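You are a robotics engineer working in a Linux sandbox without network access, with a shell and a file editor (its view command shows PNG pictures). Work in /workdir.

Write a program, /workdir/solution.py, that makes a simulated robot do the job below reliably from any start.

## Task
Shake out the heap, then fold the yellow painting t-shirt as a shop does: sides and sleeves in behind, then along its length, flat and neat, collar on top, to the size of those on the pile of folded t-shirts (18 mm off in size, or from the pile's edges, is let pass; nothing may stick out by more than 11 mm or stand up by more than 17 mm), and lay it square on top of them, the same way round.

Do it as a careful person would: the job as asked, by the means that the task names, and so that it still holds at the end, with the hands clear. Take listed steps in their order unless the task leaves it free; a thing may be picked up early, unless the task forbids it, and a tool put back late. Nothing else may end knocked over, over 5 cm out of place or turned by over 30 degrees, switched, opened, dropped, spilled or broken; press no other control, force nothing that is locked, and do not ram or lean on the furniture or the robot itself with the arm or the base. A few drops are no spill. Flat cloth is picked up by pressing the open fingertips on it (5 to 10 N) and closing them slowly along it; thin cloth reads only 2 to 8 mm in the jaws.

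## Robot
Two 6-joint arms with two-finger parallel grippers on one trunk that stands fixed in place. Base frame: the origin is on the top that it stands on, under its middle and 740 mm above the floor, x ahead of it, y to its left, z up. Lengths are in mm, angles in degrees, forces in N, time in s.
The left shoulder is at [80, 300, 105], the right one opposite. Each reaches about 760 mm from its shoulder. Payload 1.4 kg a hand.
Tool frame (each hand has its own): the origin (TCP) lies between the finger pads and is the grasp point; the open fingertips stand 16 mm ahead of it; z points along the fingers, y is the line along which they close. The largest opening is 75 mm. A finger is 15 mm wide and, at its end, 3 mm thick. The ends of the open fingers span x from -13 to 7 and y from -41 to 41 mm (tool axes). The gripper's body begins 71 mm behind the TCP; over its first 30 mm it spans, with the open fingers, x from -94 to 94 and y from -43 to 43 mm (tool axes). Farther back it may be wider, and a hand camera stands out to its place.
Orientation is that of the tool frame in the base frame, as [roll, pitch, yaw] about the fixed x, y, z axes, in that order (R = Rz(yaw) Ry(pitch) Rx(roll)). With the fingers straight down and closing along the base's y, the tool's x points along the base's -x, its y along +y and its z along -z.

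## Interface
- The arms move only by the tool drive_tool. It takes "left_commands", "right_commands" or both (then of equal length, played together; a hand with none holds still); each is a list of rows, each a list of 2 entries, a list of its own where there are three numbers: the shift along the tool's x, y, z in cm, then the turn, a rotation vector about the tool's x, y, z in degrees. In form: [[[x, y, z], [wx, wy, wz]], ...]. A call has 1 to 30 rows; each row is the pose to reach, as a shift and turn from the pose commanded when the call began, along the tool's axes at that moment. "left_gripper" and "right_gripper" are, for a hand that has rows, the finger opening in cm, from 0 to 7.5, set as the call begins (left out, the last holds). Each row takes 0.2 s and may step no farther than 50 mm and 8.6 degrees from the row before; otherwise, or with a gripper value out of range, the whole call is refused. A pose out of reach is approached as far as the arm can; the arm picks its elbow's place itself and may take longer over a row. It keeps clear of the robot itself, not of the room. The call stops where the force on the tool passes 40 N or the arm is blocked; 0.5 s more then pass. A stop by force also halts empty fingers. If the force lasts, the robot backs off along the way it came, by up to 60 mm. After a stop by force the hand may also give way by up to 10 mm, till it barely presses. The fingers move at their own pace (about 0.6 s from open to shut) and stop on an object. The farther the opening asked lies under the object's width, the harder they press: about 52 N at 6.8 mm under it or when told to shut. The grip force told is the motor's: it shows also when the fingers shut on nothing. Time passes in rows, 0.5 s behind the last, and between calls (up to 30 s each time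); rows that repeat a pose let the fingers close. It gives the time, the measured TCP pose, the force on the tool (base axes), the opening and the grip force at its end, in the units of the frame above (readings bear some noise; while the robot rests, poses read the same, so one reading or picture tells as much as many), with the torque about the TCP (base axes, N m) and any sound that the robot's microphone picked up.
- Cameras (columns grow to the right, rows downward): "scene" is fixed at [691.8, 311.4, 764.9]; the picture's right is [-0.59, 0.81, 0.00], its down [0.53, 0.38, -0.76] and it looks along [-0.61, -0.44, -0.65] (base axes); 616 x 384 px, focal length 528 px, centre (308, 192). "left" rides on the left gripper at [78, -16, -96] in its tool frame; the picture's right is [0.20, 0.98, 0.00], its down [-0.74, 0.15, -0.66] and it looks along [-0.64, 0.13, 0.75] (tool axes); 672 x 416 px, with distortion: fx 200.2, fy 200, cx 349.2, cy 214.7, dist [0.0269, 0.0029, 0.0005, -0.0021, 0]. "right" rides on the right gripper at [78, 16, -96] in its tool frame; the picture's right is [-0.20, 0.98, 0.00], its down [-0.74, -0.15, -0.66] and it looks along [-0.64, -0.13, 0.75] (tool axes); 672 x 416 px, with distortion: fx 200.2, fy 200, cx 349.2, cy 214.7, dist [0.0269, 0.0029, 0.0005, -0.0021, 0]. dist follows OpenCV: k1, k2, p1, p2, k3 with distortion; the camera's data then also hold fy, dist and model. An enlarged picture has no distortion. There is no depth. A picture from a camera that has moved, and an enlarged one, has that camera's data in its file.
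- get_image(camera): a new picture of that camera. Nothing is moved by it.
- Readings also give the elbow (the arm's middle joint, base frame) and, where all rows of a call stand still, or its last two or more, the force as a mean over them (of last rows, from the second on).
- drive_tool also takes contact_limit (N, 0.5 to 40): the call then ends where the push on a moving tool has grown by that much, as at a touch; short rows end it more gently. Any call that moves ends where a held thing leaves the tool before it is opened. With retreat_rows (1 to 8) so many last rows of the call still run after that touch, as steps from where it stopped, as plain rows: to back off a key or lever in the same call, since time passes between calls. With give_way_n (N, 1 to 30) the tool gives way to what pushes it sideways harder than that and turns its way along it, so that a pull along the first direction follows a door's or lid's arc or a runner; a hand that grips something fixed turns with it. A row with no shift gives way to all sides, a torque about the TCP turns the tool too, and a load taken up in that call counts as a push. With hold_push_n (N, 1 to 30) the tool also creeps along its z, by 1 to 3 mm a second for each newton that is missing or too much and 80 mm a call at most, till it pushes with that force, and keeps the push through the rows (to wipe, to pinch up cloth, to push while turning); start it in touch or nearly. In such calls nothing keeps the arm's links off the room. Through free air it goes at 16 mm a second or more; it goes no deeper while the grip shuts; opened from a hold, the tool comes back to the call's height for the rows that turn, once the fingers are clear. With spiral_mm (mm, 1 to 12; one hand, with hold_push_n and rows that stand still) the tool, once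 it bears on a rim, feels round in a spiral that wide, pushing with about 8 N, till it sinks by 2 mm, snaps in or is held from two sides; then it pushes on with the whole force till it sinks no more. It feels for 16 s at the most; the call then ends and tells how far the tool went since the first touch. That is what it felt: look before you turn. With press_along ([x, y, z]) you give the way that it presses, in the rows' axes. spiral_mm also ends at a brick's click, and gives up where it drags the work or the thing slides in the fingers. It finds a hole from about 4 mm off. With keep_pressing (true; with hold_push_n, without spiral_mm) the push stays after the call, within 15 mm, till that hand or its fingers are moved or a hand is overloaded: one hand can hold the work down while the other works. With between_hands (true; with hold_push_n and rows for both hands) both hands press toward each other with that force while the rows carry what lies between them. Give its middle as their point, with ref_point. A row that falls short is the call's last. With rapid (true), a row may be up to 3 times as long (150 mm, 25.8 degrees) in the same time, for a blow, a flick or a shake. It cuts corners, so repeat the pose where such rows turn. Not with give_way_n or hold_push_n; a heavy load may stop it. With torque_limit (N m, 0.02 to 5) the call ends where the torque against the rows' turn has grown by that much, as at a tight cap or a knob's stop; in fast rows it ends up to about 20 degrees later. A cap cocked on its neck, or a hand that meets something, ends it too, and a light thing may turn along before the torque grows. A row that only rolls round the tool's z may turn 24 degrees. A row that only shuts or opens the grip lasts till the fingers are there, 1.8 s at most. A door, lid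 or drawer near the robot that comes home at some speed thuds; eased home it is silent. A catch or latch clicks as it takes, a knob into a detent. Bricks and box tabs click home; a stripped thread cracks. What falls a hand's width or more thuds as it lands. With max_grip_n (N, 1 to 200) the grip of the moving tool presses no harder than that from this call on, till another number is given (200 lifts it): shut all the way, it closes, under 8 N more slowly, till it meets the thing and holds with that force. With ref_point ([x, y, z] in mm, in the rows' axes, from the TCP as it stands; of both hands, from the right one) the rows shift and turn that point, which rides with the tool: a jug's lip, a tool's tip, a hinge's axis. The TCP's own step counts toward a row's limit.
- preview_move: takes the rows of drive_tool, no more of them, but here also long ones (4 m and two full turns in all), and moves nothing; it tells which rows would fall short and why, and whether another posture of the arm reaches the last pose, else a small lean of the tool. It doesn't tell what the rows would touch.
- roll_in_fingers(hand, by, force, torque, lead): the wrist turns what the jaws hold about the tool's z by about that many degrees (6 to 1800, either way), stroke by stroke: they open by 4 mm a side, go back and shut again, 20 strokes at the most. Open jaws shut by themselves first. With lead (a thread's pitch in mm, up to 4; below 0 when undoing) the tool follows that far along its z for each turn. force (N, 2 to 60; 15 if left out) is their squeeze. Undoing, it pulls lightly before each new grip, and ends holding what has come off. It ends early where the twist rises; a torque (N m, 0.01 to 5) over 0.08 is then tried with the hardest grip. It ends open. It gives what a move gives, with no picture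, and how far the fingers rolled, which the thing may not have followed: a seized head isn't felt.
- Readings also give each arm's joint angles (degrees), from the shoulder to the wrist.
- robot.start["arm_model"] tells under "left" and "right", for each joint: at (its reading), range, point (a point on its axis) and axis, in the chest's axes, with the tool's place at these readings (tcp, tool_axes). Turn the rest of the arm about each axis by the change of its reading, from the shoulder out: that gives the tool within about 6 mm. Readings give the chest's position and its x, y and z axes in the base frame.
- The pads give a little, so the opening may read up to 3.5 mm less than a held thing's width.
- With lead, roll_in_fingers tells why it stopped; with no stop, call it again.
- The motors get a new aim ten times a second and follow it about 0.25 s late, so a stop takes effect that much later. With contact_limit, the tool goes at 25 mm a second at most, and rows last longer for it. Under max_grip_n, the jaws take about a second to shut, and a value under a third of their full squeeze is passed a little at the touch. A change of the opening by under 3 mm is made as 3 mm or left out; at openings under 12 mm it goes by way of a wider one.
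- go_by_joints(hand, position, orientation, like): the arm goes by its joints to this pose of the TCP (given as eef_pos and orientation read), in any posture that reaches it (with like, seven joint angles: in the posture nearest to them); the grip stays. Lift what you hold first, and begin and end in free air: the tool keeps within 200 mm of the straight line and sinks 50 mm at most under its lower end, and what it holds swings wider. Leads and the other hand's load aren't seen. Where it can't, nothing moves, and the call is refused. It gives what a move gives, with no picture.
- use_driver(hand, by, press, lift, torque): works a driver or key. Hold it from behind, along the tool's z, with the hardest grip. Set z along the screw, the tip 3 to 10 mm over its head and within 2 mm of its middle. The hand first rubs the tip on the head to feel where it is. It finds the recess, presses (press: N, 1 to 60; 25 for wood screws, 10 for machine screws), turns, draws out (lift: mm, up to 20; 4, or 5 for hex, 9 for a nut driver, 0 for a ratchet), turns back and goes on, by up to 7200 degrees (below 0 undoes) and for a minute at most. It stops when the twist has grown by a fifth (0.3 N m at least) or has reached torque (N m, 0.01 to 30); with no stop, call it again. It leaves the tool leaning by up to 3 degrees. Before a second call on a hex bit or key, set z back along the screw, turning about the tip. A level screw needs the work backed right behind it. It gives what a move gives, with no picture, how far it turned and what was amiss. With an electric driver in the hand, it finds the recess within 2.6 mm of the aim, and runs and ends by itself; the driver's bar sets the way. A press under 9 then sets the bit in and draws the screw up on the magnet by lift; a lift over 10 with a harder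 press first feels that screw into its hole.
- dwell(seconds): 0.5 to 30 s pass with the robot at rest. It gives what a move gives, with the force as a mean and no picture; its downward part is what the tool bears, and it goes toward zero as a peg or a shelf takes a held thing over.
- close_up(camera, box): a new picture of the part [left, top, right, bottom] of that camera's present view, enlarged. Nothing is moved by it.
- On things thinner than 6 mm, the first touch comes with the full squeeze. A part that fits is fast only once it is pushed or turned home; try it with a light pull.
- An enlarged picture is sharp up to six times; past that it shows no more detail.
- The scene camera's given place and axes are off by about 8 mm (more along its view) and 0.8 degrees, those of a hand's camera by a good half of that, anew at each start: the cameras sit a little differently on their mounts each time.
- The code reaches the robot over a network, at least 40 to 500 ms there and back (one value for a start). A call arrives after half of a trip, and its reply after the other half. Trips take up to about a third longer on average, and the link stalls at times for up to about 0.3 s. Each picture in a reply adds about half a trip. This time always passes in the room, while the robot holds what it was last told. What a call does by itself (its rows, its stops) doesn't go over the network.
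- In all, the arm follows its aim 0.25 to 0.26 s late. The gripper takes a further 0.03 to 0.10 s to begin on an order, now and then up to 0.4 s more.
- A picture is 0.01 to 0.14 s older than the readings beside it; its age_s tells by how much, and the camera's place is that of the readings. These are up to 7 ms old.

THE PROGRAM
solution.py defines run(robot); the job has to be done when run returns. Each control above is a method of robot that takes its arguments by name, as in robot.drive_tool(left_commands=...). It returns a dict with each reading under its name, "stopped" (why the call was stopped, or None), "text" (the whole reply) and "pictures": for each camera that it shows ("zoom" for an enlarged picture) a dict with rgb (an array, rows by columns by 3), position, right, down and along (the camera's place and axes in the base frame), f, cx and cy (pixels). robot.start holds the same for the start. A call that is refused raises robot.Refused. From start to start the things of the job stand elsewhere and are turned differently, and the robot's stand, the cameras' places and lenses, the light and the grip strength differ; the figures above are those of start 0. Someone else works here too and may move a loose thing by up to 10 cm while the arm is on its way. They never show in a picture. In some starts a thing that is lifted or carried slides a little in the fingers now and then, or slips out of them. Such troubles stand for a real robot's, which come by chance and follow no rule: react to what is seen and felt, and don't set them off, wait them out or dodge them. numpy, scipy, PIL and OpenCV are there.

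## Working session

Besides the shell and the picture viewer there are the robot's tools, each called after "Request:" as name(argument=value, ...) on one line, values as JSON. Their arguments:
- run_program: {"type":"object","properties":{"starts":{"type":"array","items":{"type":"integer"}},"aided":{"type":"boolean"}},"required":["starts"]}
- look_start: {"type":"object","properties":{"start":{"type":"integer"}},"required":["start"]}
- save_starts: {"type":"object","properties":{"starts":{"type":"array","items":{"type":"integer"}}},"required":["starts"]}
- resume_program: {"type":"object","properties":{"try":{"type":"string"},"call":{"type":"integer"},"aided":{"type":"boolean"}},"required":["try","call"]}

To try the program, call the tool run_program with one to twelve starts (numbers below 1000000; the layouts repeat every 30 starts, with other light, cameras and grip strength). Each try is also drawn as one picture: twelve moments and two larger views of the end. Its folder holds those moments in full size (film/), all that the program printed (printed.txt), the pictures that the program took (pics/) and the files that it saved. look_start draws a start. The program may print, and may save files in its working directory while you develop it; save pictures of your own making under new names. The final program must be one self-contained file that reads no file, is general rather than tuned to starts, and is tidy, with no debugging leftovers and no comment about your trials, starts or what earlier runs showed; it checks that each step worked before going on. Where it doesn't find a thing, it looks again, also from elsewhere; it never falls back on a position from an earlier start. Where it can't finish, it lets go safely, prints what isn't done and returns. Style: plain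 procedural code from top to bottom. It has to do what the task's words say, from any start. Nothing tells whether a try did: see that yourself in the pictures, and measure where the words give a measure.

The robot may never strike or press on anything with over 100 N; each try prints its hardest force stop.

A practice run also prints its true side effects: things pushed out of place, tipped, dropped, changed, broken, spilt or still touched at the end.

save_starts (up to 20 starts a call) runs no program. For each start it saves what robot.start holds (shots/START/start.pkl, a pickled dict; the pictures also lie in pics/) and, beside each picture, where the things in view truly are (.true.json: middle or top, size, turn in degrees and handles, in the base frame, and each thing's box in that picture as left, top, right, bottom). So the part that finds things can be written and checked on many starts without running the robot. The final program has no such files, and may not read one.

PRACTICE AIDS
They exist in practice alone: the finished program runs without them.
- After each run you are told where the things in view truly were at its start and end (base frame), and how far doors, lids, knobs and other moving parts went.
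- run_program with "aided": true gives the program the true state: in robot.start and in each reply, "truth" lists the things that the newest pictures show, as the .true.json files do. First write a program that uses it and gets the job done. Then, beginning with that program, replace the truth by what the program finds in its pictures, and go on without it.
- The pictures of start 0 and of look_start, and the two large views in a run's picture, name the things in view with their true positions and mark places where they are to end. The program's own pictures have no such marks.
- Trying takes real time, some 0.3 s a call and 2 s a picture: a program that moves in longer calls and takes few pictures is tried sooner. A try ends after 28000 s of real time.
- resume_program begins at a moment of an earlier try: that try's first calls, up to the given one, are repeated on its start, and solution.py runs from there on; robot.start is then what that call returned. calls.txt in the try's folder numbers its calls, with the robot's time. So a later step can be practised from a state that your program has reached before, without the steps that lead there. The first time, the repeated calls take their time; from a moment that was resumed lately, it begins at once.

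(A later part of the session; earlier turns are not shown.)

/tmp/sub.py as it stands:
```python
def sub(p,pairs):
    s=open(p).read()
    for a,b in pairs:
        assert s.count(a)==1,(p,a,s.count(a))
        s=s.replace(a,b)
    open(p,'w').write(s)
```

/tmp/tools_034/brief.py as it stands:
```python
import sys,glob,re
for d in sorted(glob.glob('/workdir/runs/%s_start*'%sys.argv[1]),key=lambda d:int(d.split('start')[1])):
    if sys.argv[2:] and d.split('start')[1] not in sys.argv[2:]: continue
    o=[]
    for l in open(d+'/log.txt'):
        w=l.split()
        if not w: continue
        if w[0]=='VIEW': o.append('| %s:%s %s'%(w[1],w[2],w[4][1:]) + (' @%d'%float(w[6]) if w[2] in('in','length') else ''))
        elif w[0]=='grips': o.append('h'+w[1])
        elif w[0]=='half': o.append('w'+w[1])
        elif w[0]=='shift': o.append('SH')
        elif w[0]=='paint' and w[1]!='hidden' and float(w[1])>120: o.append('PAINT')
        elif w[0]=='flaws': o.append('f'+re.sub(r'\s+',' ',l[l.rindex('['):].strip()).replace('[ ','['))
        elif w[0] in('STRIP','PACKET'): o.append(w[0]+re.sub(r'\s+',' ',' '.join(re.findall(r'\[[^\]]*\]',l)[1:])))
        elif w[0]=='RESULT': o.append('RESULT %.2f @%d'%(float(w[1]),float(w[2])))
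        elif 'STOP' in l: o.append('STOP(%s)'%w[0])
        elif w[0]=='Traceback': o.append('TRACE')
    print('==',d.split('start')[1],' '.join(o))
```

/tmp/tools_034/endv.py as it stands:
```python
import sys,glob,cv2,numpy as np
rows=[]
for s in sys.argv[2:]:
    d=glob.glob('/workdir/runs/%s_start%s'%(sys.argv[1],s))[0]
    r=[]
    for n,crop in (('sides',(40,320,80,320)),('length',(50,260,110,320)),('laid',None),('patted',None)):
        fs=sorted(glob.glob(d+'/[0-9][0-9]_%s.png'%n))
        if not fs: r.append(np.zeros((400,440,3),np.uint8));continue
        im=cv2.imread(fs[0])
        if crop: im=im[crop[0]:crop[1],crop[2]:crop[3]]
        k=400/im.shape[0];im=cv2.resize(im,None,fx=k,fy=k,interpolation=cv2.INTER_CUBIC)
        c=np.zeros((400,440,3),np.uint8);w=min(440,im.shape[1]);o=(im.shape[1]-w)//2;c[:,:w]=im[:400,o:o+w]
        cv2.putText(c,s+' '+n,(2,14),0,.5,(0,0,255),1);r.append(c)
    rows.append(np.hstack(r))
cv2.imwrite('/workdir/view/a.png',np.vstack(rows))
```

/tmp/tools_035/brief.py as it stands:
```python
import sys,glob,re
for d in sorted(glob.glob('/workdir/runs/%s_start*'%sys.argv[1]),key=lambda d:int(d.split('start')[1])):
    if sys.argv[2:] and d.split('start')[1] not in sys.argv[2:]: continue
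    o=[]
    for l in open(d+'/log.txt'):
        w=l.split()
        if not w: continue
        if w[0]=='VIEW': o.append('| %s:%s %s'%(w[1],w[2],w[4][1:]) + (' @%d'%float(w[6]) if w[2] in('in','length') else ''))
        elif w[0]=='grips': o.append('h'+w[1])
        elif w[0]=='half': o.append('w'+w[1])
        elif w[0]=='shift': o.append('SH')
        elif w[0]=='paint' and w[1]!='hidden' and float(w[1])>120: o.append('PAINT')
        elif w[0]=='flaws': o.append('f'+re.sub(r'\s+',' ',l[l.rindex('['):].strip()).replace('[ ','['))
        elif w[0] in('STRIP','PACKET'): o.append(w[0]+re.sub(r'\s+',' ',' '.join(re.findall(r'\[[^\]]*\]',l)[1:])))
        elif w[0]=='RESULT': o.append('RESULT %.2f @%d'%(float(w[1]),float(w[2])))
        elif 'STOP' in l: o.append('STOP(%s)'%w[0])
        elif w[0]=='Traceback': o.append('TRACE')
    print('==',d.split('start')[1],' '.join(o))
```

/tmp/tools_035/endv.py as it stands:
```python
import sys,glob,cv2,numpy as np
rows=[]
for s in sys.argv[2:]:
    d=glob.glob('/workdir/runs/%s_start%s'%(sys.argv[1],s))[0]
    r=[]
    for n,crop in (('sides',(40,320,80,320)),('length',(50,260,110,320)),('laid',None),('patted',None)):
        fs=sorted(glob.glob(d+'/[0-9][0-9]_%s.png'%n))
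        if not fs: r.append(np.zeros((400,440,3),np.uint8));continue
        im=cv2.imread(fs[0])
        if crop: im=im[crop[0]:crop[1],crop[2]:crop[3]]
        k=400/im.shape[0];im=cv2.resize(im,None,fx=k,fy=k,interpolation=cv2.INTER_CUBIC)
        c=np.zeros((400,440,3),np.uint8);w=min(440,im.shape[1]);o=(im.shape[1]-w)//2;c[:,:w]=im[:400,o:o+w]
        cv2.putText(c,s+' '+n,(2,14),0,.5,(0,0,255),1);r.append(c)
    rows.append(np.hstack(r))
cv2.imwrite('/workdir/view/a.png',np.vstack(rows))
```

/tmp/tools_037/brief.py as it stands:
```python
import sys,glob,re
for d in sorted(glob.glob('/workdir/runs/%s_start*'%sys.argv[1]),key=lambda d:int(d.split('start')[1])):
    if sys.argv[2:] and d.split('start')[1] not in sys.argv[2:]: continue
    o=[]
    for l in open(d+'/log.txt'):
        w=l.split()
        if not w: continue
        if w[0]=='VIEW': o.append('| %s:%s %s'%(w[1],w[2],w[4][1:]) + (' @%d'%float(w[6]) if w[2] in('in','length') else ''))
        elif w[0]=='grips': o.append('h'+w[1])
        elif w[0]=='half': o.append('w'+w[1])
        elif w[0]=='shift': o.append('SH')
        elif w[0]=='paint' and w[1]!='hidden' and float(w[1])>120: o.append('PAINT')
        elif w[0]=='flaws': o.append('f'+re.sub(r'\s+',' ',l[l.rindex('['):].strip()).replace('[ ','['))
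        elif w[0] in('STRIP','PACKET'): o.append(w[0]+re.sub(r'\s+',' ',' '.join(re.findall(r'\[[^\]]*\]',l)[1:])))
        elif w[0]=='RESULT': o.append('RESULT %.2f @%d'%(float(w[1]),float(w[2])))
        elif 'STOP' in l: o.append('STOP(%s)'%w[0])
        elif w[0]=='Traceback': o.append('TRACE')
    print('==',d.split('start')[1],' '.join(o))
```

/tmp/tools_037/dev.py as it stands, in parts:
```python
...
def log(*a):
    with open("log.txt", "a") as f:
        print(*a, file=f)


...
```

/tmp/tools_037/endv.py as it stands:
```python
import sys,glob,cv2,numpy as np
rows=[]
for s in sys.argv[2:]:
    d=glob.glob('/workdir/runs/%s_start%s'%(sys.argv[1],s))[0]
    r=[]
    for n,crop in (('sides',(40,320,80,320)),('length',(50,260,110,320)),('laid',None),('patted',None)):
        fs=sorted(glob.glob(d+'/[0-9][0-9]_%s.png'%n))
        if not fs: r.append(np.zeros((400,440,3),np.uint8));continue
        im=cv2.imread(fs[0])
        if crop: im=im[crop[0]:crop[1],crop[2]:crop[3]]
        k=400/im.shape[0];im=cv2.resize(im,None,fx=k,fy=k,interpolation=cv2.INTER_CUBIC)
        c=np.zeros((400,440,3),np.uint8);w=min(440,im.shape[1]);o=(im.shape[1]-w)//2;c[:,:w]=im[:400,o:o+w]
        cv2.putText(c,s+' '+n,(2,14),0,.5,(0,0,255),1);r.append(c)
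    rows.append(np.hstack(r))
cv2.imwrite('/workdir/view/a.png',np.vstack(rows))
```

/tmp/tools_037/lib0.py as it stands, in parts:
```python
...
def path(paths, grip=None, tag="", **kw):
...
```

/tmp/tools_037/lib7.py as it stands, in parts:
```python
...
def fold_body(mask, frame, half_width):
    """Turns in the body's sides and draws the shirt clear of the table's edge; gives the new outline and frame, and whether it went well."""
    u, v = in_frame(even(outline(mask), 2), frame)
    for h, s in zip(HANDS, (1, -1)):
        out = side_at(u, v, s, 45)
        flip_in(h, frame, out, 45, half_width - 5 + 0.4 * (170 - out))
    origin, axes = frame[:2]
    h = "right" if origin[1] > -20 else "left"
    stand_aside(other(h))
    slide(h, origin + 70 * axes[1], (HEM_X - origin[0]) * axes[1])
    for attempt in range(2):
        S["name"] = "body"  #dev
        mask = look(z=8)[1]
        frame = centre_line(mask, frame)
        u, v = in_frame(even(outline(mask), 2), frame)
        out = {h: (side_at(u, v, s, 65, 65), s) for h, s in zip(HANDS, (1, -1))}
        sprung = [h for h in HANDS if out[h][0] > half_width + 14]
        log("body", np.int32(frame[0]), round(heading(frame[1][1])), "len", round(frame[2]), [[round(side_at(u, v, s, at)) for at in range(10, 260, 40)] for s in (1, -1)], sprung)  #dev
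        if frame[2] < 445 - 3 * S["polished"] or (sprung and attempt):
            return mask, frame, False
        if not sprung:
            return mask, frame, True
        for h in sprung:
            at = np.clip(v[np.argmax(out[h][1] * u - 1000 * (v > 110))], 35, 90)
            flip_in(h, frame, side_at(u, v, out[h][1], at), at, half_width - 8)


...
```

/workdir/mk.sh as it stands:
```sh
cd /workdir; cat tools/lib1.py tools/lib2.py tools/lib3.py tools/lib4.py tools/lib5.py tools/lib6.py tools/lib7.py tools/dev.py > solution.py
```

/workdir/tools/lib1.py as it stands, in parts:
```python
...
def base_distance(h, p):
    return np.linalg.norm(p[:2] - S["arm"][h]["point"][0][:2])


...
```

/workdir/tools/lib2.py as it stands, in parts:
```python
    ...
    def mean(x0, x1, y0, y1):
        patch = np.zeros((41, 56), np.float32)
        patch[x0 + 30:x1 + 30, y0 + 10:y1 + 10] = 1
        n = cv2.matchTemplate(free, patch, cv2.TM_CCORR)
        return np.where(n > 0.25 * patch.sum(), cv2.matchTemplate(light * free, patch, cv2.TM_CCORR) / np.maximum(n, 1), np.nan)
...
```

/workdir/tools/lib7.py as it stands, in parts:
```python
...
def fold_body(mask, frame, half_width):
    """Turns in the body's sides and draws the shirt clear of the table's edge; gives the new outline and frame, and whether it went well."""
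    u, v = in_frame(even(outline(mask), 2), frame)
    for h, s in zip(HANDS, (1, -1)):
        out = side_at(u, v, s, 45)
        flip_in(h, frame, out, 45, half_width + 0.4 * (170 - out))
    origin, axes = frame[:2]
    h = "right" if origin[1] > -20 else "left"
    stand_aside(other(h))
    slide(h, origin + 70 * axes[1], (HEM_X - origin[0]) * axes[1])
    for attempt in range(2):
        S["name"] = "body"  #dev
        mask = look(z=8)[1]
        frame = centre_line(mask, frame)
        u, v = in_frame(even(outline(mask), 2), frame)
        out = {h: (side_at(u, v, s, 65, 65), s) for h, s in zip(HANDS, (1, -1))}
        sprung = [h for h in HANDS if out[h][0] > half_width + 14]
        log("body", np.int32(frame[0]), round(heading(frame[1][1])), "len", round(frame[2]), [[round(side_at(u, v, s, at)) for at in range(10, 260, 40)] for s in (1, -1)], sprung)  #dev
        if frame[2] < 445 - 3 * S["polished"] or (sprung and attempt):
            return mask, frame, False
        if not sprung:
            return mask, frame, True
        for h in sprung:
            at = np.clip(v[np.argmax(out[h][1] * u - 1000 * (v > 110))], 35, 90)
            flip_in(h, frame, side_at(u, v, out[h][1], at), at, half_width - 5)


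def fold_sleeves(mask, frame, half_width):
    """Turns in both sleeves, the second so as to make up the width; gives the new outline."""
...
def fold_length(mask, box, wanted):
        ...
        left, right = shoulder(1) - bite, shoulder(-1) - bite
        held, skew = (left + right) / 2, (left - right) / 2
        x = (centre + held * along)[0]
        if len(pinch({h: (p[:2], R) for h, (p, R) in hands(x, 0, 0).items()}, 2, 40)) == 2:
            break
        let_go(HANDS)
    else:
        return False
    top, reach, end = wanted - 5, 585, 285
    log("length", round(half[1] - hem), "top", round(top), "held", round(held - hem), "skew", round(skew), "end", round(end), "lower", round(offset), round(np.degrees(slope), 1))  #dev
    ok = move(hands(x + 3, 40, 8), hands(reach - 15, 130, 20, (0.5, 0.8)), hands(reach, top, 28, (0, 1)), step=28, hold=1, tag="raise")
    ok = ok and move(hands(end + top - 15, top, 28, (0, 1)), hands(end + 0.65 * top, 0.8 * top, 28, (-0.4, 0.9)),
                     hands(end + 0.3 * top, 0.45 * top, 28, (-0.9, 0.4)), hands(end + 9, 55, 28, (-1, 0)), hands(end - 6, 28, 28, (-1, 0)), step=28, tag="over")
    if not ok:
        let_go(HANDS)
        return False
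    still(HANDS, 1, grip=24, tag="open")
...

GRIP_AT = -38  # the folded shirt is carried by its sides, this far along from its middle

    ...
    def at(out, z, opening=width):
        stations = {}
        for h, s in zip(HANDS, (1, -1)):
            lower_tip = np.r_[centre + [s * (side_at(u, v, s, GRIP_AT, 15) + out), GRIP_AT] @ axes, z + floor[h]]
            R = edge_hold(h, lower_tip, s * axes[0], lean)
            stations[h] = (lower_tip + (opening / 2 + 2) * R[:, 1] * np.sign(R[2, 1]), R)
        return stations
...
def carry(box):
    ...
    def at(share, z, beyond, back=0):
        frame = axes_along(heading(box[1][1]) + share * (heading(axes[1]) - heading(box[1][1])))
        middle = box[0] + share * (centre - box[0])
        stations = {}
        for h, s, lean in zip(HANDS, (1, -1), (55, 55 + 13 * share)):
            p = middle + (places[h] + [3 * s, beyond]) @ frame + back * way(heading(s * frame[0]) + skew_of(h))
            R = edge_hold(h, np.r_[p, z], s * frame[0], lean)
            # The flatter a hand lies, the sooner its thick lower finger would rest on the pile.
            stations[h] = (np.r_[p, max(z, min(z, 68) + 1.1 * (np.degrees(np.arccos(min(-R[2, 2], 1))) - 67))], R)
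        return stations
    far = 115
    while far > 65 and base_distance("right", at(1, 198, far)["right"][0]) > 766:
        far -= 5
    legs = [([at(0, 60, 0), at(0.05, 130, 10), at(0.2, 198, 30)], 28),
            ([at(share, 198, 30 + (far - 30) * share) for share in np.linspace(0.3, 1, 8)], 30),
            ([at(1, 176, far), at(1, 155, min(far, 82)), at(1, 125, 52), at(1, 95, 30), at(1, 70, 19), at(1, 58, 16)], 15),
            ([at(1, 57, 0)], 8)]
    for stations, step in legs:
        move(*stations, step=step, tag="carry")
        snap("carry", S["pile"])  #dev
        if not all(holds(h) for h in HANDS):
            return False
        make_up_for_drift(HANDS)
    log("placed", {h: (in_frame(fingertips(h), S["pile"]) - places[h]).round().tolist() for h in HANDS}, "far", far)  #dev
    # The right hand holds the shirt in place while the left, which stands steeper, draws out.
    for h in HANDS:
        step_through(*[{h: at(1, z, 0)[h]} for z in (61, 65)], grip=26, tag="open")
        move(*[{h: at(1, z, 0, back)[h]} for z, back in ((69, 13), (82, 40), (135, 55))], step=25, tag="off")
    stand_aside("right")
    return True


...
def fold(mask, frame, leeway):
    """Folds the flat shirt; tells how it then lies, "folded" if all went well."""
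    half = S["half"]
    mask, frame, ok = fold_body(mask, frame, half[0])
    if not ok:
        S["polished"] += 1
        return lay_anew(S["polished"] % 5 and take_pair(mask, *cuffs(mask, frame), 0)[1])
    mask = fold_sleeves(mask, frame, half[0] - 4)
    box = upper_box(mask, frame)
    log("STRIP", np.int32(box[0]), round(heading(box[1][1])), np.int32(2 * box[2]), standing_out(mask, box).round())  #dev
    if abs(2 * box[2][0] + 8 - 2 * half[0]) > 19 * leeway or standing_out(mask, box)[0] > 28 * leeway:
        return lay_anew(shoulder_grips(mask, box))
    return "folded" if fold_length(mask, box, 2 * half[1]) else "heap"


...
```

```bash
cd /workdir; python3 tools/brief.py 038 | cut -c1-1200; python3 tools/endv.py 038 213 218 226 229 233 236
```

```text
== 213 | 2:heap .16 | 3:one .24 h0.05 w180 | 4:corners .75 h0.07 w163 | 5:corners .69 h0.63 w176 | 6:in .84 @151 f[0.7 -0.1 0. 0. -0.1 0.2 0.1] | 7:body .72 w234 | 8:top .73 h0.6 w171 | 9:in .91 @263 f[0.7 -0.3 0. 0. -1. 0.1 0.1] | 10:body .70 | 11:sleeve .61 | 12:sides .51 STRIP[201 248] [ 8. 209.] | 14:length .26 @384 PACKET[199 239] [11. 2.] RESULT 0.76 @514
== 218 | 3:heap .15 | 4:one .17 | 5:one .23 h0.1 w187 | 6:corners .36 h0.0 w254 | 7:corners .53 h0.18 w114 | 8:corners .52 h0.5 w175 | 9:in .67 @186 f[1.1 0.1 1.1 0. 6. 3.2 2.4] h0 w198 | 10:top .69 h0.6 w179 | 11:in .90 @240 f[0.2 -0.1 0. 0. -1.5 0.1 0.9] | 12:body .70 w264 | 13:top .65 h0.6 w172 | 14:in .92 @326 f[0.2 0. 0. 0. -1.1 0. 0.2] | 15:body .71 | 16:sleeve .62 | 17:sides .47 STRIP[187 245] [ 17. 209.] | 19:length .25 @426 PACKET[196 233] [8. 8.] RESULT 1.18 @534
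== 226 | 3:heap .15 | 4:one .30 h0.0 w244 | 5:corners .53 SH | 6:corners .53 h0.37 w123 | 7:corners .49 h0.71 w221 | 8:corners .64 h0.61 w178 | 9:in .88 @205 f[0.5 -0.1 0. 0. 0.4 1.5 0.8] h0 w256 | 10:top .70 h0.6 w173 | 11:in .90 @268 f[0.3 -0.3 0. 0. -1. 0.1 0.3] | 12:body .68 | 13:sleeve .59 | 14:sides .50 STRIP[195 243] [ 15. 207.] | 16:length .26 @382 PACKET[198 242] [10. 10.] RESULT 0.77 @537
== 229 | 3:heap .15 | 4:one .36 h0.01 w195 | 5:corners .48 h0.0 w246 | 6:corners .65 h0.96 w179 | 7:in .84 @143 PAINT h0 w171 | 8:side .71 h1 w158 | 9:in .81 @208 f[0.7 -0.7 0. 0. 3. 1.5 0.1] h0 w245 | 10:top .73 h0.6 w182 | 11:in .90 @271 f[0.2 0.1 0. 0. -0.4 0.3 0.5] | 12:body .67 | 13:sleeve .57 | 14:sides .50 STRIP[203 237] [ 10. 211.] | 16:length .28 @386 PACKET[210 239] [6. 3.] RESULT 0.65 @561
== 231 | 3:heap .16 | 4:heap .16 | 5:one .25 h0.03 w248 | 6:corners .58 h0.97 w166 | 7:in .89 @115 PAINT h0 w196 | 8:side .70 h1 w167 | 9:in .79 @178 f[1.2 -1. 0. 0. 2.6 0.6 0.2] h0 w259 | 10:top .74 h0.6 w174 | 11:in .93 @233 f[0.3 -0.1 0. 0. -0.5 0.1 0.3] | 12:body .72 | 13:sleeve .63 | 14:sides .53 STRIP[201 260] [ 12. 206.] | 16:length .28 @328 PACKET[207 241] [7. 5.] RESULT 0.83 @450
== 232 | 3:heap .16 | 4:one .23 h0.06 w160 | 5:corners .62 h0.98 w169 | 6:in .91 @101 PAINT h0 w176 | 7:side .73 h1 w171 | 8:in .82 @159 f[0.8 -0.9 0. 0. 1.6 0.8 0.2] h0 w256 | 9:top .72 h0.6 w175 | 10:in .96 @213 f[0.2 -0.2 0. 0. -0.4 0.2 0.1] | 11:body .78 | 12:sleeve .66 | 13:sides .53 STRIP[195 260] [ 69. 206.] w100 | 14:top .41 h0.6 w122 | 15:in .56 @330 h0.71 w129 | 16:in .71 @358 SH | 17:in .68 @372 h0.7 w179 | 18:in .76 @404 h0.99 w173 | 19:in .91 @433 f[0.5 -0.2 0. 0. 0.3 0.5 0. ] | 20:body .69 w260
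== 233 | 3:heap .15 | 4:one .27 h0.05 w160 | 5:corners .63 h0.95 w217 | 6:corners .78 h0.16 w205 | 7:corners .78 SH | 8:corners .79 h0.12 w150 | 9:corners .74 h0.71 w154 | 10:in .84 @224 f[1.2 -1.1 0. 0. -1.3 1.4 0.3] h0 w219 | 11:top .74 h0.6 w169 | 12:in .86 @279 f[0.2 -0.3 0. 0. 0.1 0.3 0.4] | 13:body .71 | 14:sleeve .62 | 15:sides .52 STRIP[201 252] [ 10. 219.] | 17:length .27 @388 PACKET[198 243] [12. 4.] RESULT 0.84 @513
== 235 | 3:heap .17 | 4:one .28 h0.01 w225 | 5:corners .60 h0.17 w167 | 6:in .79 @109 h0.62 w191 | 7:in .71 @145 h0.51 w152 | 8:in .78 @185 f[1.1 -1.3 1.1 0. 0.2 4.6 0.5] h0 w227 | 9:top .73 h0.6 w184 | 10:in .80 @243 f[0. -0. 1.1 0. -1.5 1. 1. ] | 11:body .69 | 12:sleeve .58 | 13:sides .51 STRIP[199 258] [ 6. 207.] | 15:length .27 @349 PACKET[200 242] [15. 4.] RESULT 0.84 @487
== 236 | 3:heap .15 | 4:one .29 h0.0 w213 | 5:corners .63 h0.69 w150 | 6:in .82 @108 PAINT h0 w191 | 7:side .73 h1 w149 | 8:in .79 @174 f[1.8 -1.5 0. 0. 1.3 3.7 1.1] h0 w245 | 9:top .73 h0.6 w172 | 10:in .89 @232 f[0.2 -0.2 0. 0. -1.1 0.1 0.2] | 11:body .68 | 12:sleeve .60 | 13:sides .53 STRIP[206 262] [ 10. 201.] | 15:length .27 @351 PACKET[203 238] [9. 8.] RESULT 1.28 @490
== 237 | 3:heap .16 | 4:heap .16 | 5:one .23 h0.07 w154 | 6:corners .44 h0.37 w135 | 7:corners .54 SH | 8:corners .54 h0.03 w182 | 9:corners .79 SH | 10:corners .72 h0.91 w164 | 11:in .84 @213 PAINT h0 w190 | 12:side .70 h1 w162 | 13:in .81 @275 f[1. -0.6 0. 0. 2.7 2.4 0.1] h0 w222 | 14:top .77 h0.6 w171 | 15:in .89 @329 f[0.3 -0.3 0. 0. -0.9 0.1 0. ] | 16:body .69 | 17:sleeve .59 | 18:sides .52 STRIP[204 241] [ 6. 208.] | 20:length .27 @434 PACKET[205 238] [9. 5.] RESULT 0.70 @593
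== 238 | 3:heap .14 | 4:one .27 h0.04 w192 | 5:corners .56 h0.02 w233 | 6:corners .63 h0.43 w177 | 7:in .82 @128 h0.53 w129 | 8:in .70 @155 f[2.4 -2.5 0. 0. 3.4 6.1 1.8] h0 w262 | 9:top .65 h0.6 w173 | 10:in .90 @209 f[0.3 -0.1 0. 0. -0.5 0.1 0.2] | 11:body .68 | 12:sleeve .60 | 13:sides .51 STRIP[198 251] [ 10. 206.] | 15:length .26 @306 PACKET[199 240] [11. 6.] RESULT 0.73 @411 | 20:one .32 h0.07 w180 | 21:corners .71 h0.5 w141
== 239 | 3:heap .15 | 4:one .30 h0.02 w214 | 5:corners .47 h0.54 w219 | 6:corners .76 SH | 7:corners .78 h0.04 w145 | 8:corners .67 h0.72 w185 | 9:in .84 @207 h0.0 w254 | 10:corners .80 h0.98 w181 | 11:in .90 @278 f[0.2 -0.1 0. 0. -0.4 0.1 0.1] | 12:body .72 | 13:sleeve .62 | 14:sides .52 STRIP[202 254] [ 7. 212.] | 16:length .25 @397 PACKET[200 232] [8. 4.] RESULT 0.57 @523
```

View /workdir/view/a.png

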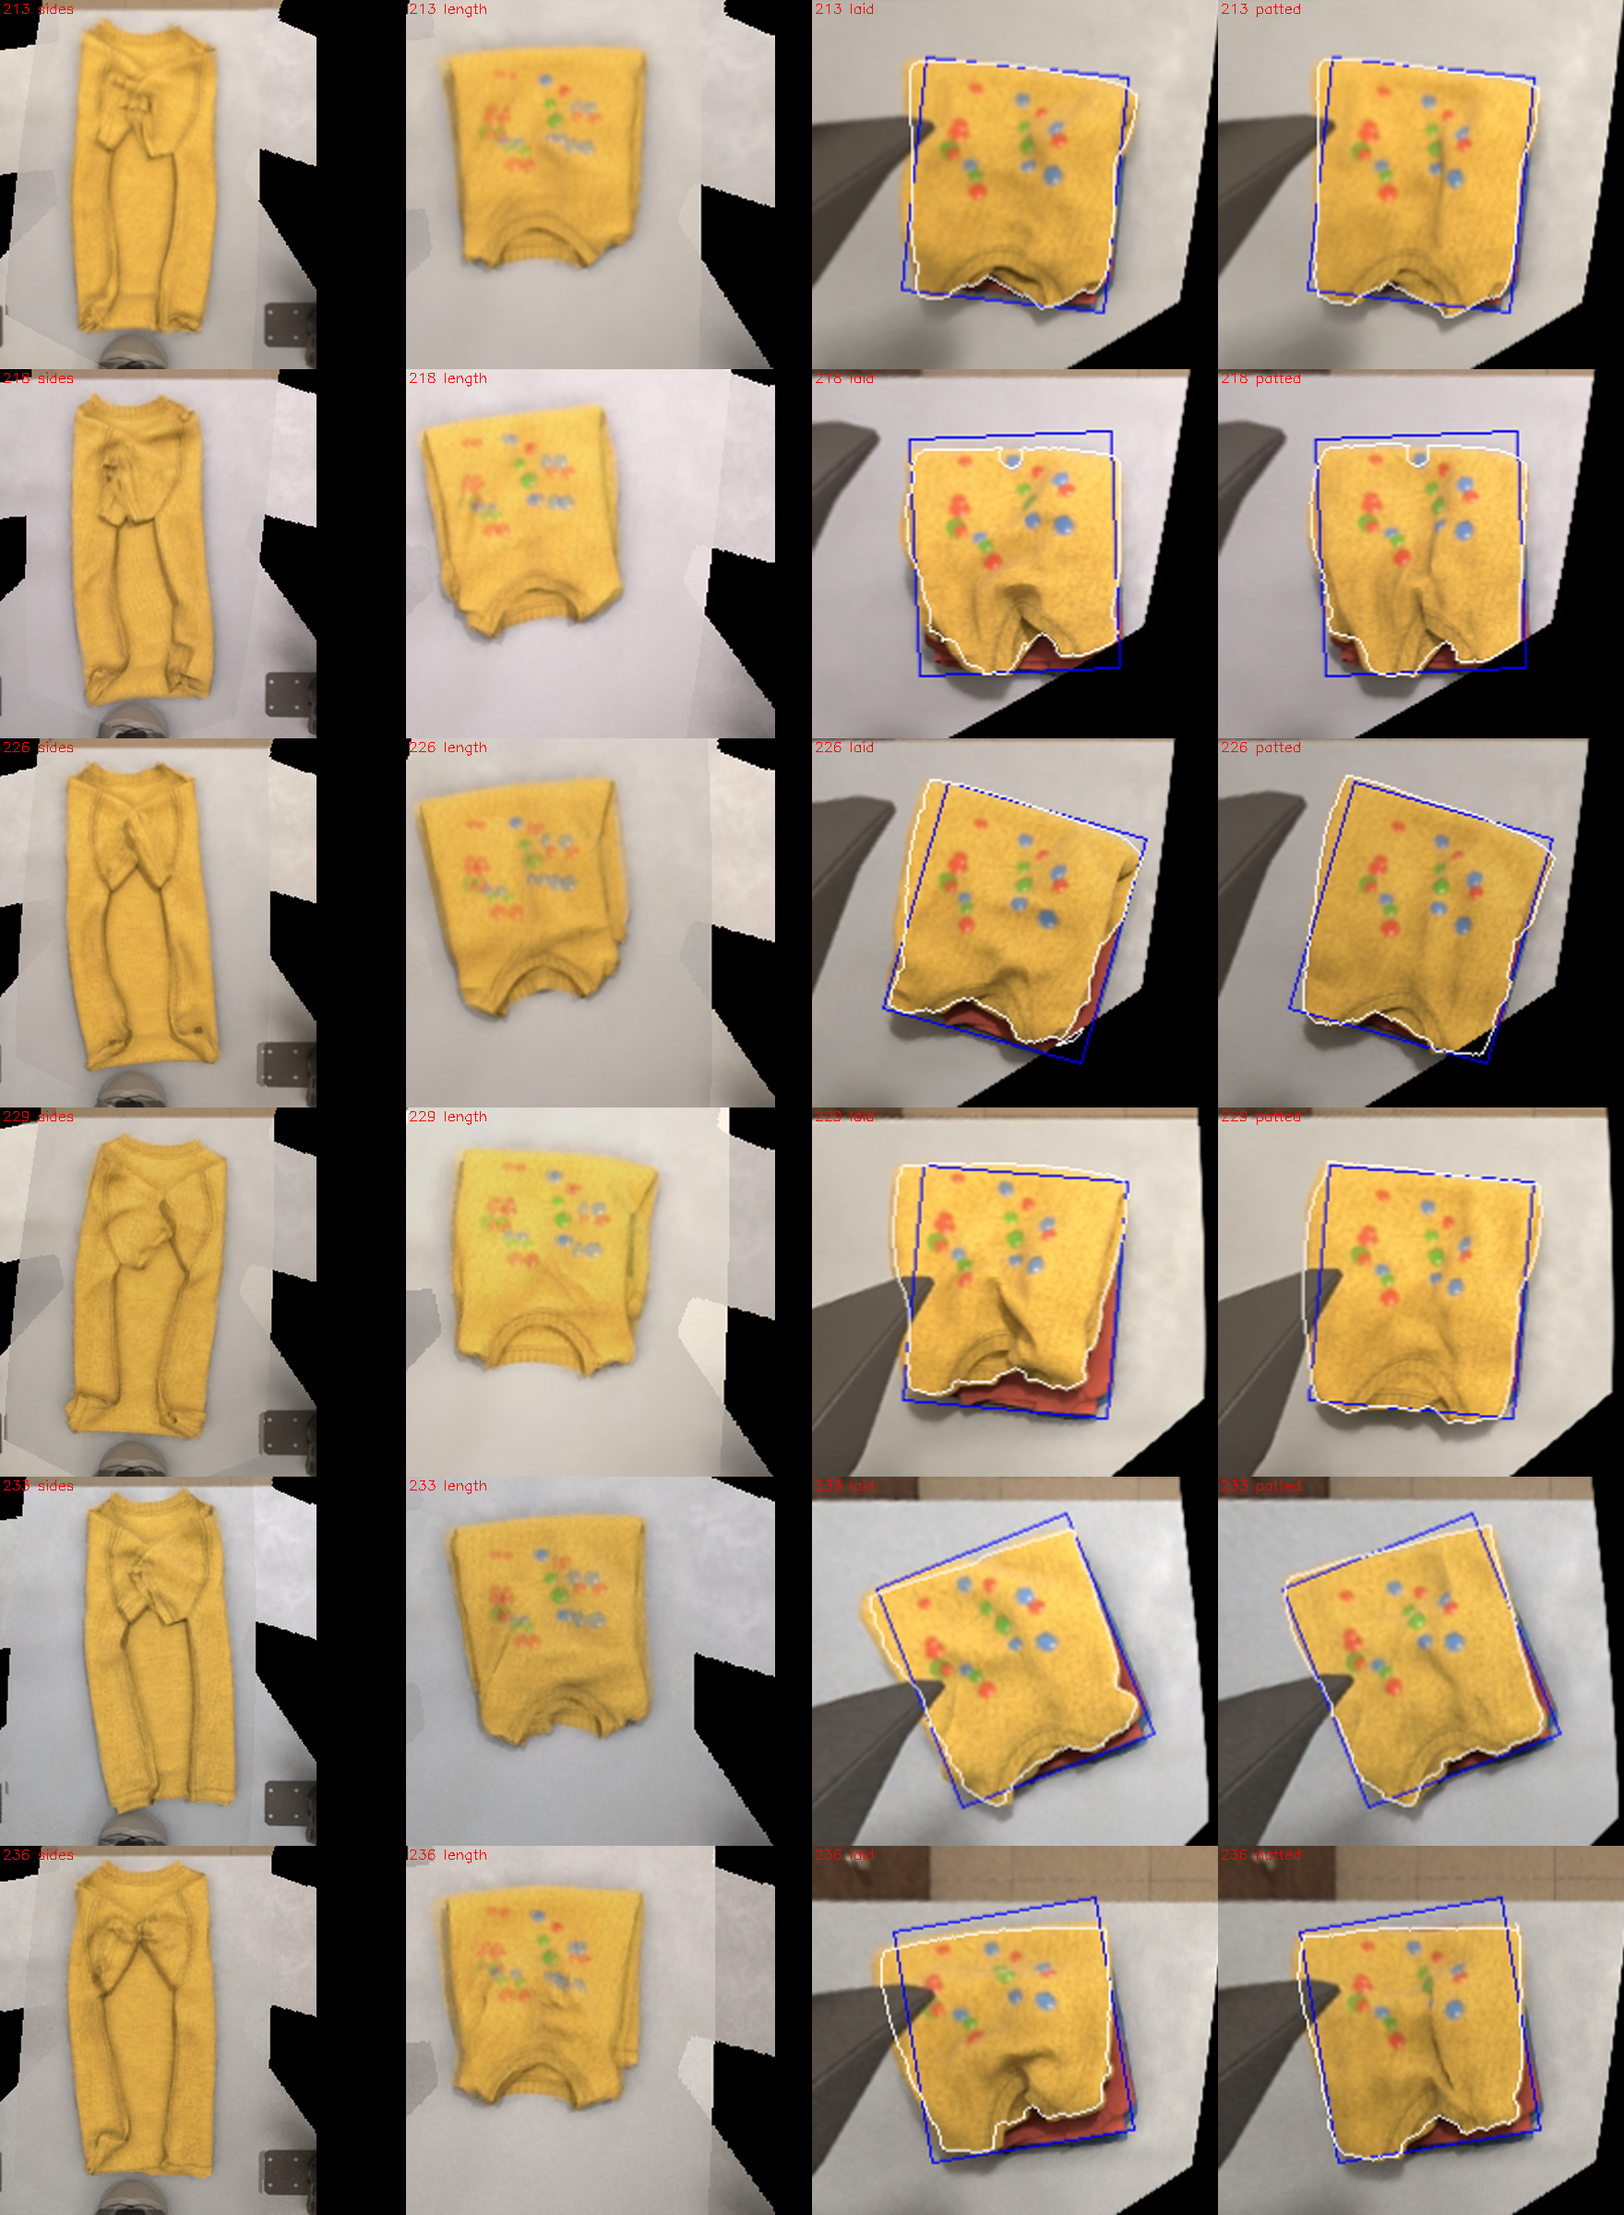

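```bash
cd /workdir; cat > /tmp/lay.py <<'E'
import sys,glob,re,numpy as np
R=[]
for d in sorted(sum([glob.glob('/workdir/runs/%s_start*'%r) for r in sys.argv[1].split(',')],[])):
    L=open(d+'/log.txt').read().splitlines();cur={}
    for l in L:
        if l.startswith('PILE'): cur['pile']=[float(x) for x in re.findall(r'-?\d+\.?\d*',l)[:3]]
        if l.startswith('PACKET'): cur['pk']=[float(x) for x in re.findall(r'-?\d+\.?\d*',l)[:5]]
        if l.startswith('carry {'): cur['pl']=[float(x) for x in re.findall(r'-?\d+\.?\d*',l)[:4]]
        if l.startswith('placed'): cur['far']=int(l.split()[-1])
        if l.startswith('ONPILE laid'): cur['e']=np.array([float(x) for x in re.findall(r'-?\d+\.?\d*',l)[:10]])
        if l.startswith('ONPILE patted') and 'e' in cur:
            p=np.array([float(x) for x in re.findall(r'-?\d+\.?\d*',l)[:10]]);e=cur.pop('e')
            row=cur['pile']+[cur['far'],(e[0]-e[2])/2,(e[4]-e[6])/2,e[1],e[3],e[5],e[7],cur['pk'][4],e[9]-cur['pk'][4],p[9]-cur['pk'][4],cur['pk'][3],p[8]-cur['pk'][3],cur['pk'][2]]
            R.append((row,d[-12:]))
print('pile x y ang | far | latfar latnear | farL farR nearL nearR | len dlaid dpat | w dw | pkang')
for row,d in sorted(R,key=lambda r:(r[0][3],r[0][2])): print(d,' '.join('%5.0f'%x for x in row))
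print('            ',' '.join('%5.0f'%x for x in np.mean([r[0] for r in R],0)))
E
python3 /tmp/lay.py 037,038; python3 /tmp/lay.py 033,034; grep -E "^carry|placed" runs/038_start236/log.txt | cut -c1-200; cat tools/snaps.py
```

```text
pile x y ang | far | latfar latnear | farL farR nearL nearR | len dlaid dpat | w dw | pkang
038_start236   390   433    10    65    10     9   -21   -23    -8   -30   238   -29   -15   203     1     2
038_start218   328   463     2    70    -1    -4   -18   -15   -10   -20   233   -19    -8   196     2     6
038_start237   367   417    18    85    12    12   -20   -20     1    -1   238   -16    -4   205    -1     3
037_start189   368   429     5    90     2    -6   -13   -11     0   -13   234    -9    -4   203     7     2
037_start189   367   428     6    95     9     2    -9    -1     1   -16   228     2    11   199     8    -1
038_start238   391   404     7   105     5     4   -10    -9    -9   -21   240   -26    -7   199     7     2
037_start185   378   426    -0   110     4     2   -10   -16     2   -30   236    -3     0   196    19     5
038_start226   326   447   -16   115     9     6    -5    -3   -11   -12   242   -16    -6   198    10     9
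038_start235   331   325   -15   115     8   -10    -6   -11   -17   -14   242    -8    -7   200    12    14
038_start231   377   380   -10   115    10    -1   -11    -3    -5    -9   241   -14    -5   207    -4     4
037_start198   345   408    -9   115    12     3    -9    -2    -3   -15   233    -7     3   198     1    -1
037_start184   379   359    -8   115     6     0   -22   -13    -4   -11   228   -12    -2   193     6     2
037_start198   342   412    -6   115    14     2   -10    -8    -7   -14   229    -8     8   199     4    -1
038_start213   323   383    -6   115     2    -0    -6    -2     0    -5   239    -6     1   199     2     0
038_start229   338   428    -5   115    12    13     0     7   -15   -33   239   -13     3   210     5    -4
037_start182   346   388    -4   115    16     6   -10    -6    -7    -5   239    -8     4   193    14    -3
037_start200   377   330    -3   115    -0     0     0   -11   -10   -11   233    -5     7   194     1     8
037_start187   366   353    -2   115     4     1    -2    -8   -16   -19   238   -18    -2   188    10     7
037_start191   337   342    -1   115    22     6    -7    -3    -7    -8   238    -8     3   197     9     4
037_start194   336   418     4   115    12     9    -2     1    -4    -1   242    -5     7   197    16     2
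037_start180   356   412     8   115     0    -8     0     2     1    -6   236     9    15   192    13    10
037_start181   319   418     9   115    -0    -6   -12    -9     0    -8   228     1     9   208    13    -2
038_start239   336   377    17   115     6     1   -12    -7    -1   -14   232    -6     5   200     6     2
038_start233   359   364    22   115     8     2   -12   -12     3   -14   243   -22    -4   198     3     6
               353   398     1   107     7     2    -9    -8    -5   -14   236   -10     0   199     7     3
pile x y ang | far | latfar latnear | farL farR nearL nearR | len dlaid dpat | w dw | pkang
034_start172   338   451   -24   115    12     4    -5    -3    -4   -15   236    -2     8   212     3     0
034_start166   329   441   -16   115    22    17     3     9    -9   -22   235   -12     7   199    10     3
034_start163   378   344   -11   115    19    12    13    14   -32   -31   231   -14    17   209    24    -7
034_start162   333   363   -10   115     8    -6     4     7   -13   -25   236    -5    10   209    13     4
034_start156   322   423    -8   115     7    11   -10   -12    -6    -7   231    -6    11   222     8     8
033_start124   383   354    -8   115     2   -16     1     7     0   -17   241     0     4   194    15     3
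034_start153   317   396    -6   115     8     5   -17   -21     6     8   236    -2     3   204     4     6
033_start138   346   402    -6   115     5   -10    -6    11    -8   -14   242    -1    10   224    10     4
034_start169   338   416    -5   115   -24   -12    -8    17    -9   -28   239     9    24   202    16     3
033_start122   350   395    -3   115    10     2   -23   -12     6     0   238   -11    -7   205    24    -1
033_start140   377   322    -3   115     6    -8   -18    -5     0    -8   231    -1     3   190    15    -3
033_start127   363   362    -3   115    11     4    -9    -2   -11   -16   233   -14   -10   218     2    -6
033_start125   376   434    -1   115    14    14   -23   -20   -11    -8   228   -18     2   214    -8     1
033_start131   342   333    -1   115     5    -4    -5     7   -15   -23   227    -7    -1   190     8    -3
033_start144   376   380     0   115     8     2   -12   -17   -10    -9   234   -10    -9   212     7     1
033_start134   335   416     4   115    -4    -5   -12   -12    -2   -26   225    -5     2   196    22     2
033_start129   361   428     5   115     4     4    -1     3     3     0   247     3     5   218     7     2
034_start167   354   434     5   115    -4   -10    -8    -7    -1   -36   231    -4     7   217    14     5
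033_start121   319   419     7   115    -2    11    -9   -12   -12    -1   233    -8     0   210     2     2
034_start160   311   396    11   115    -6     0   -10    -1    -2   -22   232    -3     7   209    15     4
034_start165   324   341    28   115     4   -10   -12    -3     1   -26   228   -12     0   215    14     4
               346   393    -2   115     5     0    -8    -2    -6   -16   234    -6     4   208    11     2
carry {'left': [63.0, -35.0], 'right': [-65.0, -38.0]} size [204. 238.]
carry t=366.1/1742 | l [364 149 204] e[ 1 -1  2]/1 tilt54 F[-2 -1 -2] o7.6 g43 | r [368 -10 212] e[ 2  0 -2]/0 tilt58 F[4 1 0] o5.1 g58 c115 
carry t=371.5/1803 | l [404 497 212] e[1 3 2]/1 tilt20 F[-5 -3 -4] o7.4 g42 | r [412 356 205] e[2 0 3]/1 tilt88 F[ -7 -10  -1] o5.1 g59 c82 
carry t=375.3/1846 | l [356 503  74] e[ 2 -2 -2]/1 tilt24 F[1 3 5] o7.4 g42 | r [375 349  83] e[-2  0 -6]/1 tilt77 F[-5 -7  3] o5.1 g59 c111 
carry t=377.5/1879 | l [348 500  72] e[-6 -1 -1]/2 tilt27 F[5 6 4] o7.4 g42 | r [360 347  81] e[-3 -1 -7]/2 tilt76 F[4 4 2] o5.1 g59 c110 
placed {'left': [3.0, 7.0], 'right': [-2.0, 3.0]} far 65
import sys,glob,cv2,numpy as np
rows=[]
for s in sys.argv[2:]:
    d=glob.glob('/workdir/runs/%s_start%s*'%(sys.argv[1],s))[0];r=[]
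    for f in sorted(glob.glob(d+'/snap*.jpg'))[2:6]:
        im=cv2.imread(f);im=np.vstack([im[20:360,90:610],im[20:360,742:1262]]);im=cv2.resize(im,None,fx=.72,fy=.72,interpolation=cv2.INTER_AREA)
        cv2.putText(im,s+' '+f.split('/')[-1],(2,14),0,.5,(0,0,255),1);r.append(im)
    rows.append(np.hstack(r))
cv2.imwrite('/workdir/view/a.png',np.vstack(rows))
```

```bash
cd /workdir; cp -r tools /tmp/tools_038; python3 - <<'E'
import sys;sys.path.insert(0,'/tmp')
from sub import sub
sub('tools/lib7.py',[("half_width + 0.4 * (170 - out))","half_width - 4 + 0.4 * (170 - out))"),
("at, half_width - 5)","at, half_width - 8)"),
("fold_sleeves(mask, frame, half[0] - 4)","fold_sleeves(mask, frame, half[0])"),
("wanted - 5, 585","wanted - 7, 585"),
("GRIP_AT = -38","GRIP_AT = -54"),
("(places[h] + [3 * s, beyond]) @ frame","(places[h] + [6 * s - share * (3 + slant * beyond), beyond]) @ frame"),
('''    far = 115
    while far > 65 and base_distance("right", at(1, 198, far)["right"][0]) > 766:
        far -= 5
    legs = [([at(0, 60, 0), at(0.05, 130, 10), at(0.2, 198, 30)], 28),
            ([at(share, 198, 30 + (far - 30) * share) for share in np.linspace(0.3, 1, 8)], 30),
            ([at(1, 176, far), at(1, 155, min(far, 82)), at(1, 125, 52), at(1, 95, 30), at(1, 70, 19), at(1, 58, 16)], 15),
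''','''    # Where the right arm can't reach far enough beyond the pile's middle, the shirt comes in on a slant.
    far, slant = 131, 0.08
    while far > 80 and base_distance("right", at(1, 214, far)["right"][0]) > 763:
        far, slant = far - 3, min(slant + 0.03, 0.3)
    legs = [([at(0, 60, 0), at(0.05, 135, 10), at(0.2, 214, 30)], 28),
            ([at(share, 214, 30 + (far - 30) * share) for share in np.linspace(0.3, 1, 8)], 30),
            ([at(1, 192, far), at(1, 168, min(far, 95)), at(1, 130, 56), at(1, 95, 30), at(1, 70, 19), at(1, 58, 16)], 15),
'''),
('"far", far)','"slant", slant, "far", far)')])
E
sh mk.sh; cat tools/fake.py; ls /tmp/*.py; cat tools/dry.py
```

```text
"""Kinematic stand-in for the robot, only to catch slips in the code before a real try."""
import pickle,numpy as np,sys,importlib.util,os
from scipy.spatial.transform import Rotation as Rot
class Refused(Exception):pass
class Fake:
    Refused=Refused
    def __init__(s,M,n):
        s.M=M;s.k=0;s.pk=[];s.start=pickle.load(open(f'/workdir/shots/{n}/start.pkl','rb'));s.r=dict(s.start)
        import json;s.start['truth']=s.r['truth']=json.load(open(f'/workdir/shots/{n}/pics/000_scene.true.json'))['things']
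        s.c={h:(np.array(s.r[h+'_eef_pos']),Rot.from_euler('xyz',s.r[h+'_orientation'],degrees=True).as_matrix()) for h in('left','right')}
    def drive_tool(s,**k):
        s.r=dict(s.r);lim=3 if k.get('rapid') else 1;n=0
        for h in('left','right'):
            rows=k.get(h+'_commands')
            if rows is None: continue
            assert 1<=len(rows)<=30;n=len(rows)
            p0,R0=s.c[h];pp,RR=p0,R0
            for d,w in rows:
                p=p0+R0@np.array(d)*10;R=R0@Rot.from_rotvec(w,degrees=True).as_matrix()
                if np.linalg.norm(p-pp)>50*lim or np.degrees(Rot.from_matrix(RR.T@R).magnitude())>8.6*lim: raise Refused('step %s %.1f %.1f'%(h,np.linalg.norm(p-pp),np.degrees(Rot.from_matrix(RR.T@R).magnitude())))
                pp,RR=p,R;q,miss=s.M.ik(h,p,R);miss=3-miss
                if miss>3: print('   reach',h,p.round(),round(miss),q.round())
            s.c[h]=(pp,RR);pp=pp.copy();pp[1]-=(8*(1 if h=='left' else -1) if abs(pp[1]+40)>175 and s.r[h+'_opening']<10 and pp[2]>300 else 0);s.r[h+'_eef_pos']=pp.tolist();s.r[h+'_orientation']=Rot.from_matrix(RR).as_euler('xyz',degrees=True).tolist();s.r[h+'_joint angles']=np.insert(q,2,0).tolist()
            if h+'_gripper' in k: s.r[h+'_opening']=max(4,k[h+'_gripper']*10)
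        s.r['clock']+=n*.2+.8
        return s.r
    def get_image(s,camera):
        if s.pk:
            pics,T=pickle.load(open(s.pk[min(s.k//2,len(s.pk)-1)],'rb'))[:2];s.k+=1;s.r['truth']=T;s.pic=pics[camera=='right']
        return dict(s.r,pictures={camera:s.start['pictures'][camera]})
    def close_up(s,camera,box): return dict(s.r,pictures={'zoom':s.start['pictures'][camera]})
    def dwell(s,seconds): return s.r
def load(f='/workdir/solution.py'):
    sp=importlib.util.spec_from_file_location('sol',f);M=importlib.util.module_from_spec(sp);sp.loader.exec_module(M);return M
if __name__=='__main__':
    for n in sys.argv[1:]:
        os.makedirs(f'/tmp/f_start{n}',exist_ok=True);os.chdir(f'/tmp/f_start{n}');os.system('rm -f *')
        M=load();F=Fake(M,int(n)%30);
        if os.environ.get('PK'):
            import glob;files=sorted(f for f in glob.glob(os.environ['PK']+'/*.pkl') if 'zoom' not in f)
            def photo(h): F.pk=files;F.get_image(h);M.S['last']['truth']=F.r['truth'];return F.pic
            M.photo=photo
        M.run(F);print(n,'clock',F.r['clock'])
/tmp/a.py
/tmp/c1.py
/tmp/c2.py
/tmp/c3.py
/tmp/c4.py
/tmp/c5.py
/tmp/c6.py
/tmp/c7.py
/tmp/ce.py
/tmp/dryx.py
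/tmp/e1.py
/tmp/e2.py
/tmp/e3.py
/tmp/e4.py
/tmp/ft.py
/tmp/ft2.py
/tmp/g1.py
/tmp/g2.py
/tmp/g3.py
/tmp/g4.py
/tmp/h1.py
/tmp/h2.py
/tmp/h3.py
/tmp/h4.py
/tmp/h5.py
/tmp/h6.py
/tmp/hemv.py
/tmp/hg.py
/tmp/hr.py
/tmp/hr2.py
/tmp/hv.py
/tmp/hz.py
/tmp/j1.py
/tmp/lay.py
/tmp/ln.py
/tmp/ln2.py
/tmp/lv.py
/tmp/lv2.py
/tmp/lv3.py
/tmp/lv4.py
/tmp/p1.py
/tmp/pk.py
/tmp/pl.py
/tmp/pl2.py
/tmp/pl3.py
/tmp/pl4.py
/tmp/pm.py
/tmp/pm2.py
/tmp/pp.py
/tmp/pq.py
/tmp/pq2.py
/tmp/prof.py
/tmp/pv2.py
/tmp/pv3.py
/tmp/pv4.py
/tmp/r1.py
/tmp/r2.py
/tmp/r3.py
/tmp/r4.py
/tmp/reach.py
/tmp/reg.py
/tmp/rr.py
/tmp/rr2.py
/tmp/rr3.py
/tmp/rr4.py
/tmp/rs.py
/tmp/s1.py
/tmp/s2.py
/tmp/sd.py
/tmp/sd2.py
/tmp/sd3.py
/tmp/sg.py
/tmp/sl.py
/tmp/sub.py
/tmp/sw.py
/tmp/t.py
/tmp/t1.py
/tmp/t2.py
/tmp/t3.py
/tmp/t4.py
/tmp/t5.py
/tmp/v1.py
/tmp/v2.py
/tmp/v3.py
/tmp/v4.py
/tmp/v5.py
/tmp/v6.py
/tmp/ys.py
"""dry run of the whole job with recorded or drawn pictures"""
import sys,os,pickle,numpy as np,cv2,glob
sys.path.insert(0,'/workdir/tools');import fake
n=sys.argv[1];os.makedirs(f'/tmp/f_start{n}',exist_ok=True);os.chdir(f'/tmp/f_start{n}');os.system('rm -f *')
M=fake.load();F=fake.Fake(M,int(n)%30);M.S['dry']=1
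def L(f):
    d=pickle.load(open('/workdir/runs/'+f+'.pkl','rb'));return (d[3],None) if 'st_' in f else (d[0],d[2])
G=lambda p:[f.split('runs/')[1][:-4] for f in sorted(glob.glob('/workdir/runs/'+p))]
seq=(sys.argv[2:] and sum([G(a) for a in sys.argv[2:]],[]) or [])+G('021_start29/0[1-6]*.pkl')+['021_start29/06_body','021_start29/06_body','021_start29/07_st_sides','021_start29/09_st_length']
state=dict(k=0);c,ang=pickle.load(open('/tmp/piles.pkl','rb'))[int(n)%30]
p0,R0=np.array(F.start['left_eef_pos']),M.Rot.from_euler('xyz',F.start['left_orientation'],degrees=True).as_matrix()
def photo(h):
    q=M.joints(h)
    for Q in (M.OVERVIEW,M.CLOSE):
        if np.abs(q-Q[h]).max()<5 and np.abs(M.joints('right')-Q['right']).max()<5:
            k=state['k'];state['k']+=h=='right';pics,held=L(seq[min(k,len(seq)-1)])
            if held: M.S['held']=held
            if h=='left': M.log('## picture',seq[min(k,len(seq)-1)])
            return pics[h=='right']
    pic=M.prepare(h,F.start['pictures'][h]);p,R=M.pose(h)
    pic=dict(pic,position=p+R@R0.T@(pic['position']-p0),axes=R@R0.T@pic['axes'],rgb=np.full((416,672,3),150,np.uint8))
    if h=='left':
        yellow=M.S.get('dragged')
        t=np.linspace(-1,1,20);e=np.vstack([np.c_[t,0*t+1],np.c_[0*t+1,-t],np.c_[-t,0*t-1],np.c_[0*t-1,t]])*([107.5,122] if not yellow else [114,117])
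        u,v=M.project(pic,np.c_[c+e@[M.way(ang+90),M.way(ang)],np.full(80,57 if yellow else 32)])
        cv2.fillPoly(pic['rgb'],[np.int32(np.round(np.c_[u,v]))],(220,170,60) if yellow else (190,70,60))
    return pic
M.photo=photo
d=M.carry
def drag(*a): r=d(*a);M.S['dragged']=1;return r
M.carry=drag
so=M.spread_out
def spread(g,*a):
    r=so(g,*a);k=seq[min(state['k'],len(seq)-1)].split('_')[-1];return k if k in('in','out') else 'out' if k=='side' else r
M.spread_out=spread
M.run(F);print(n,'clock',F.r['clock'],c,ang)
```

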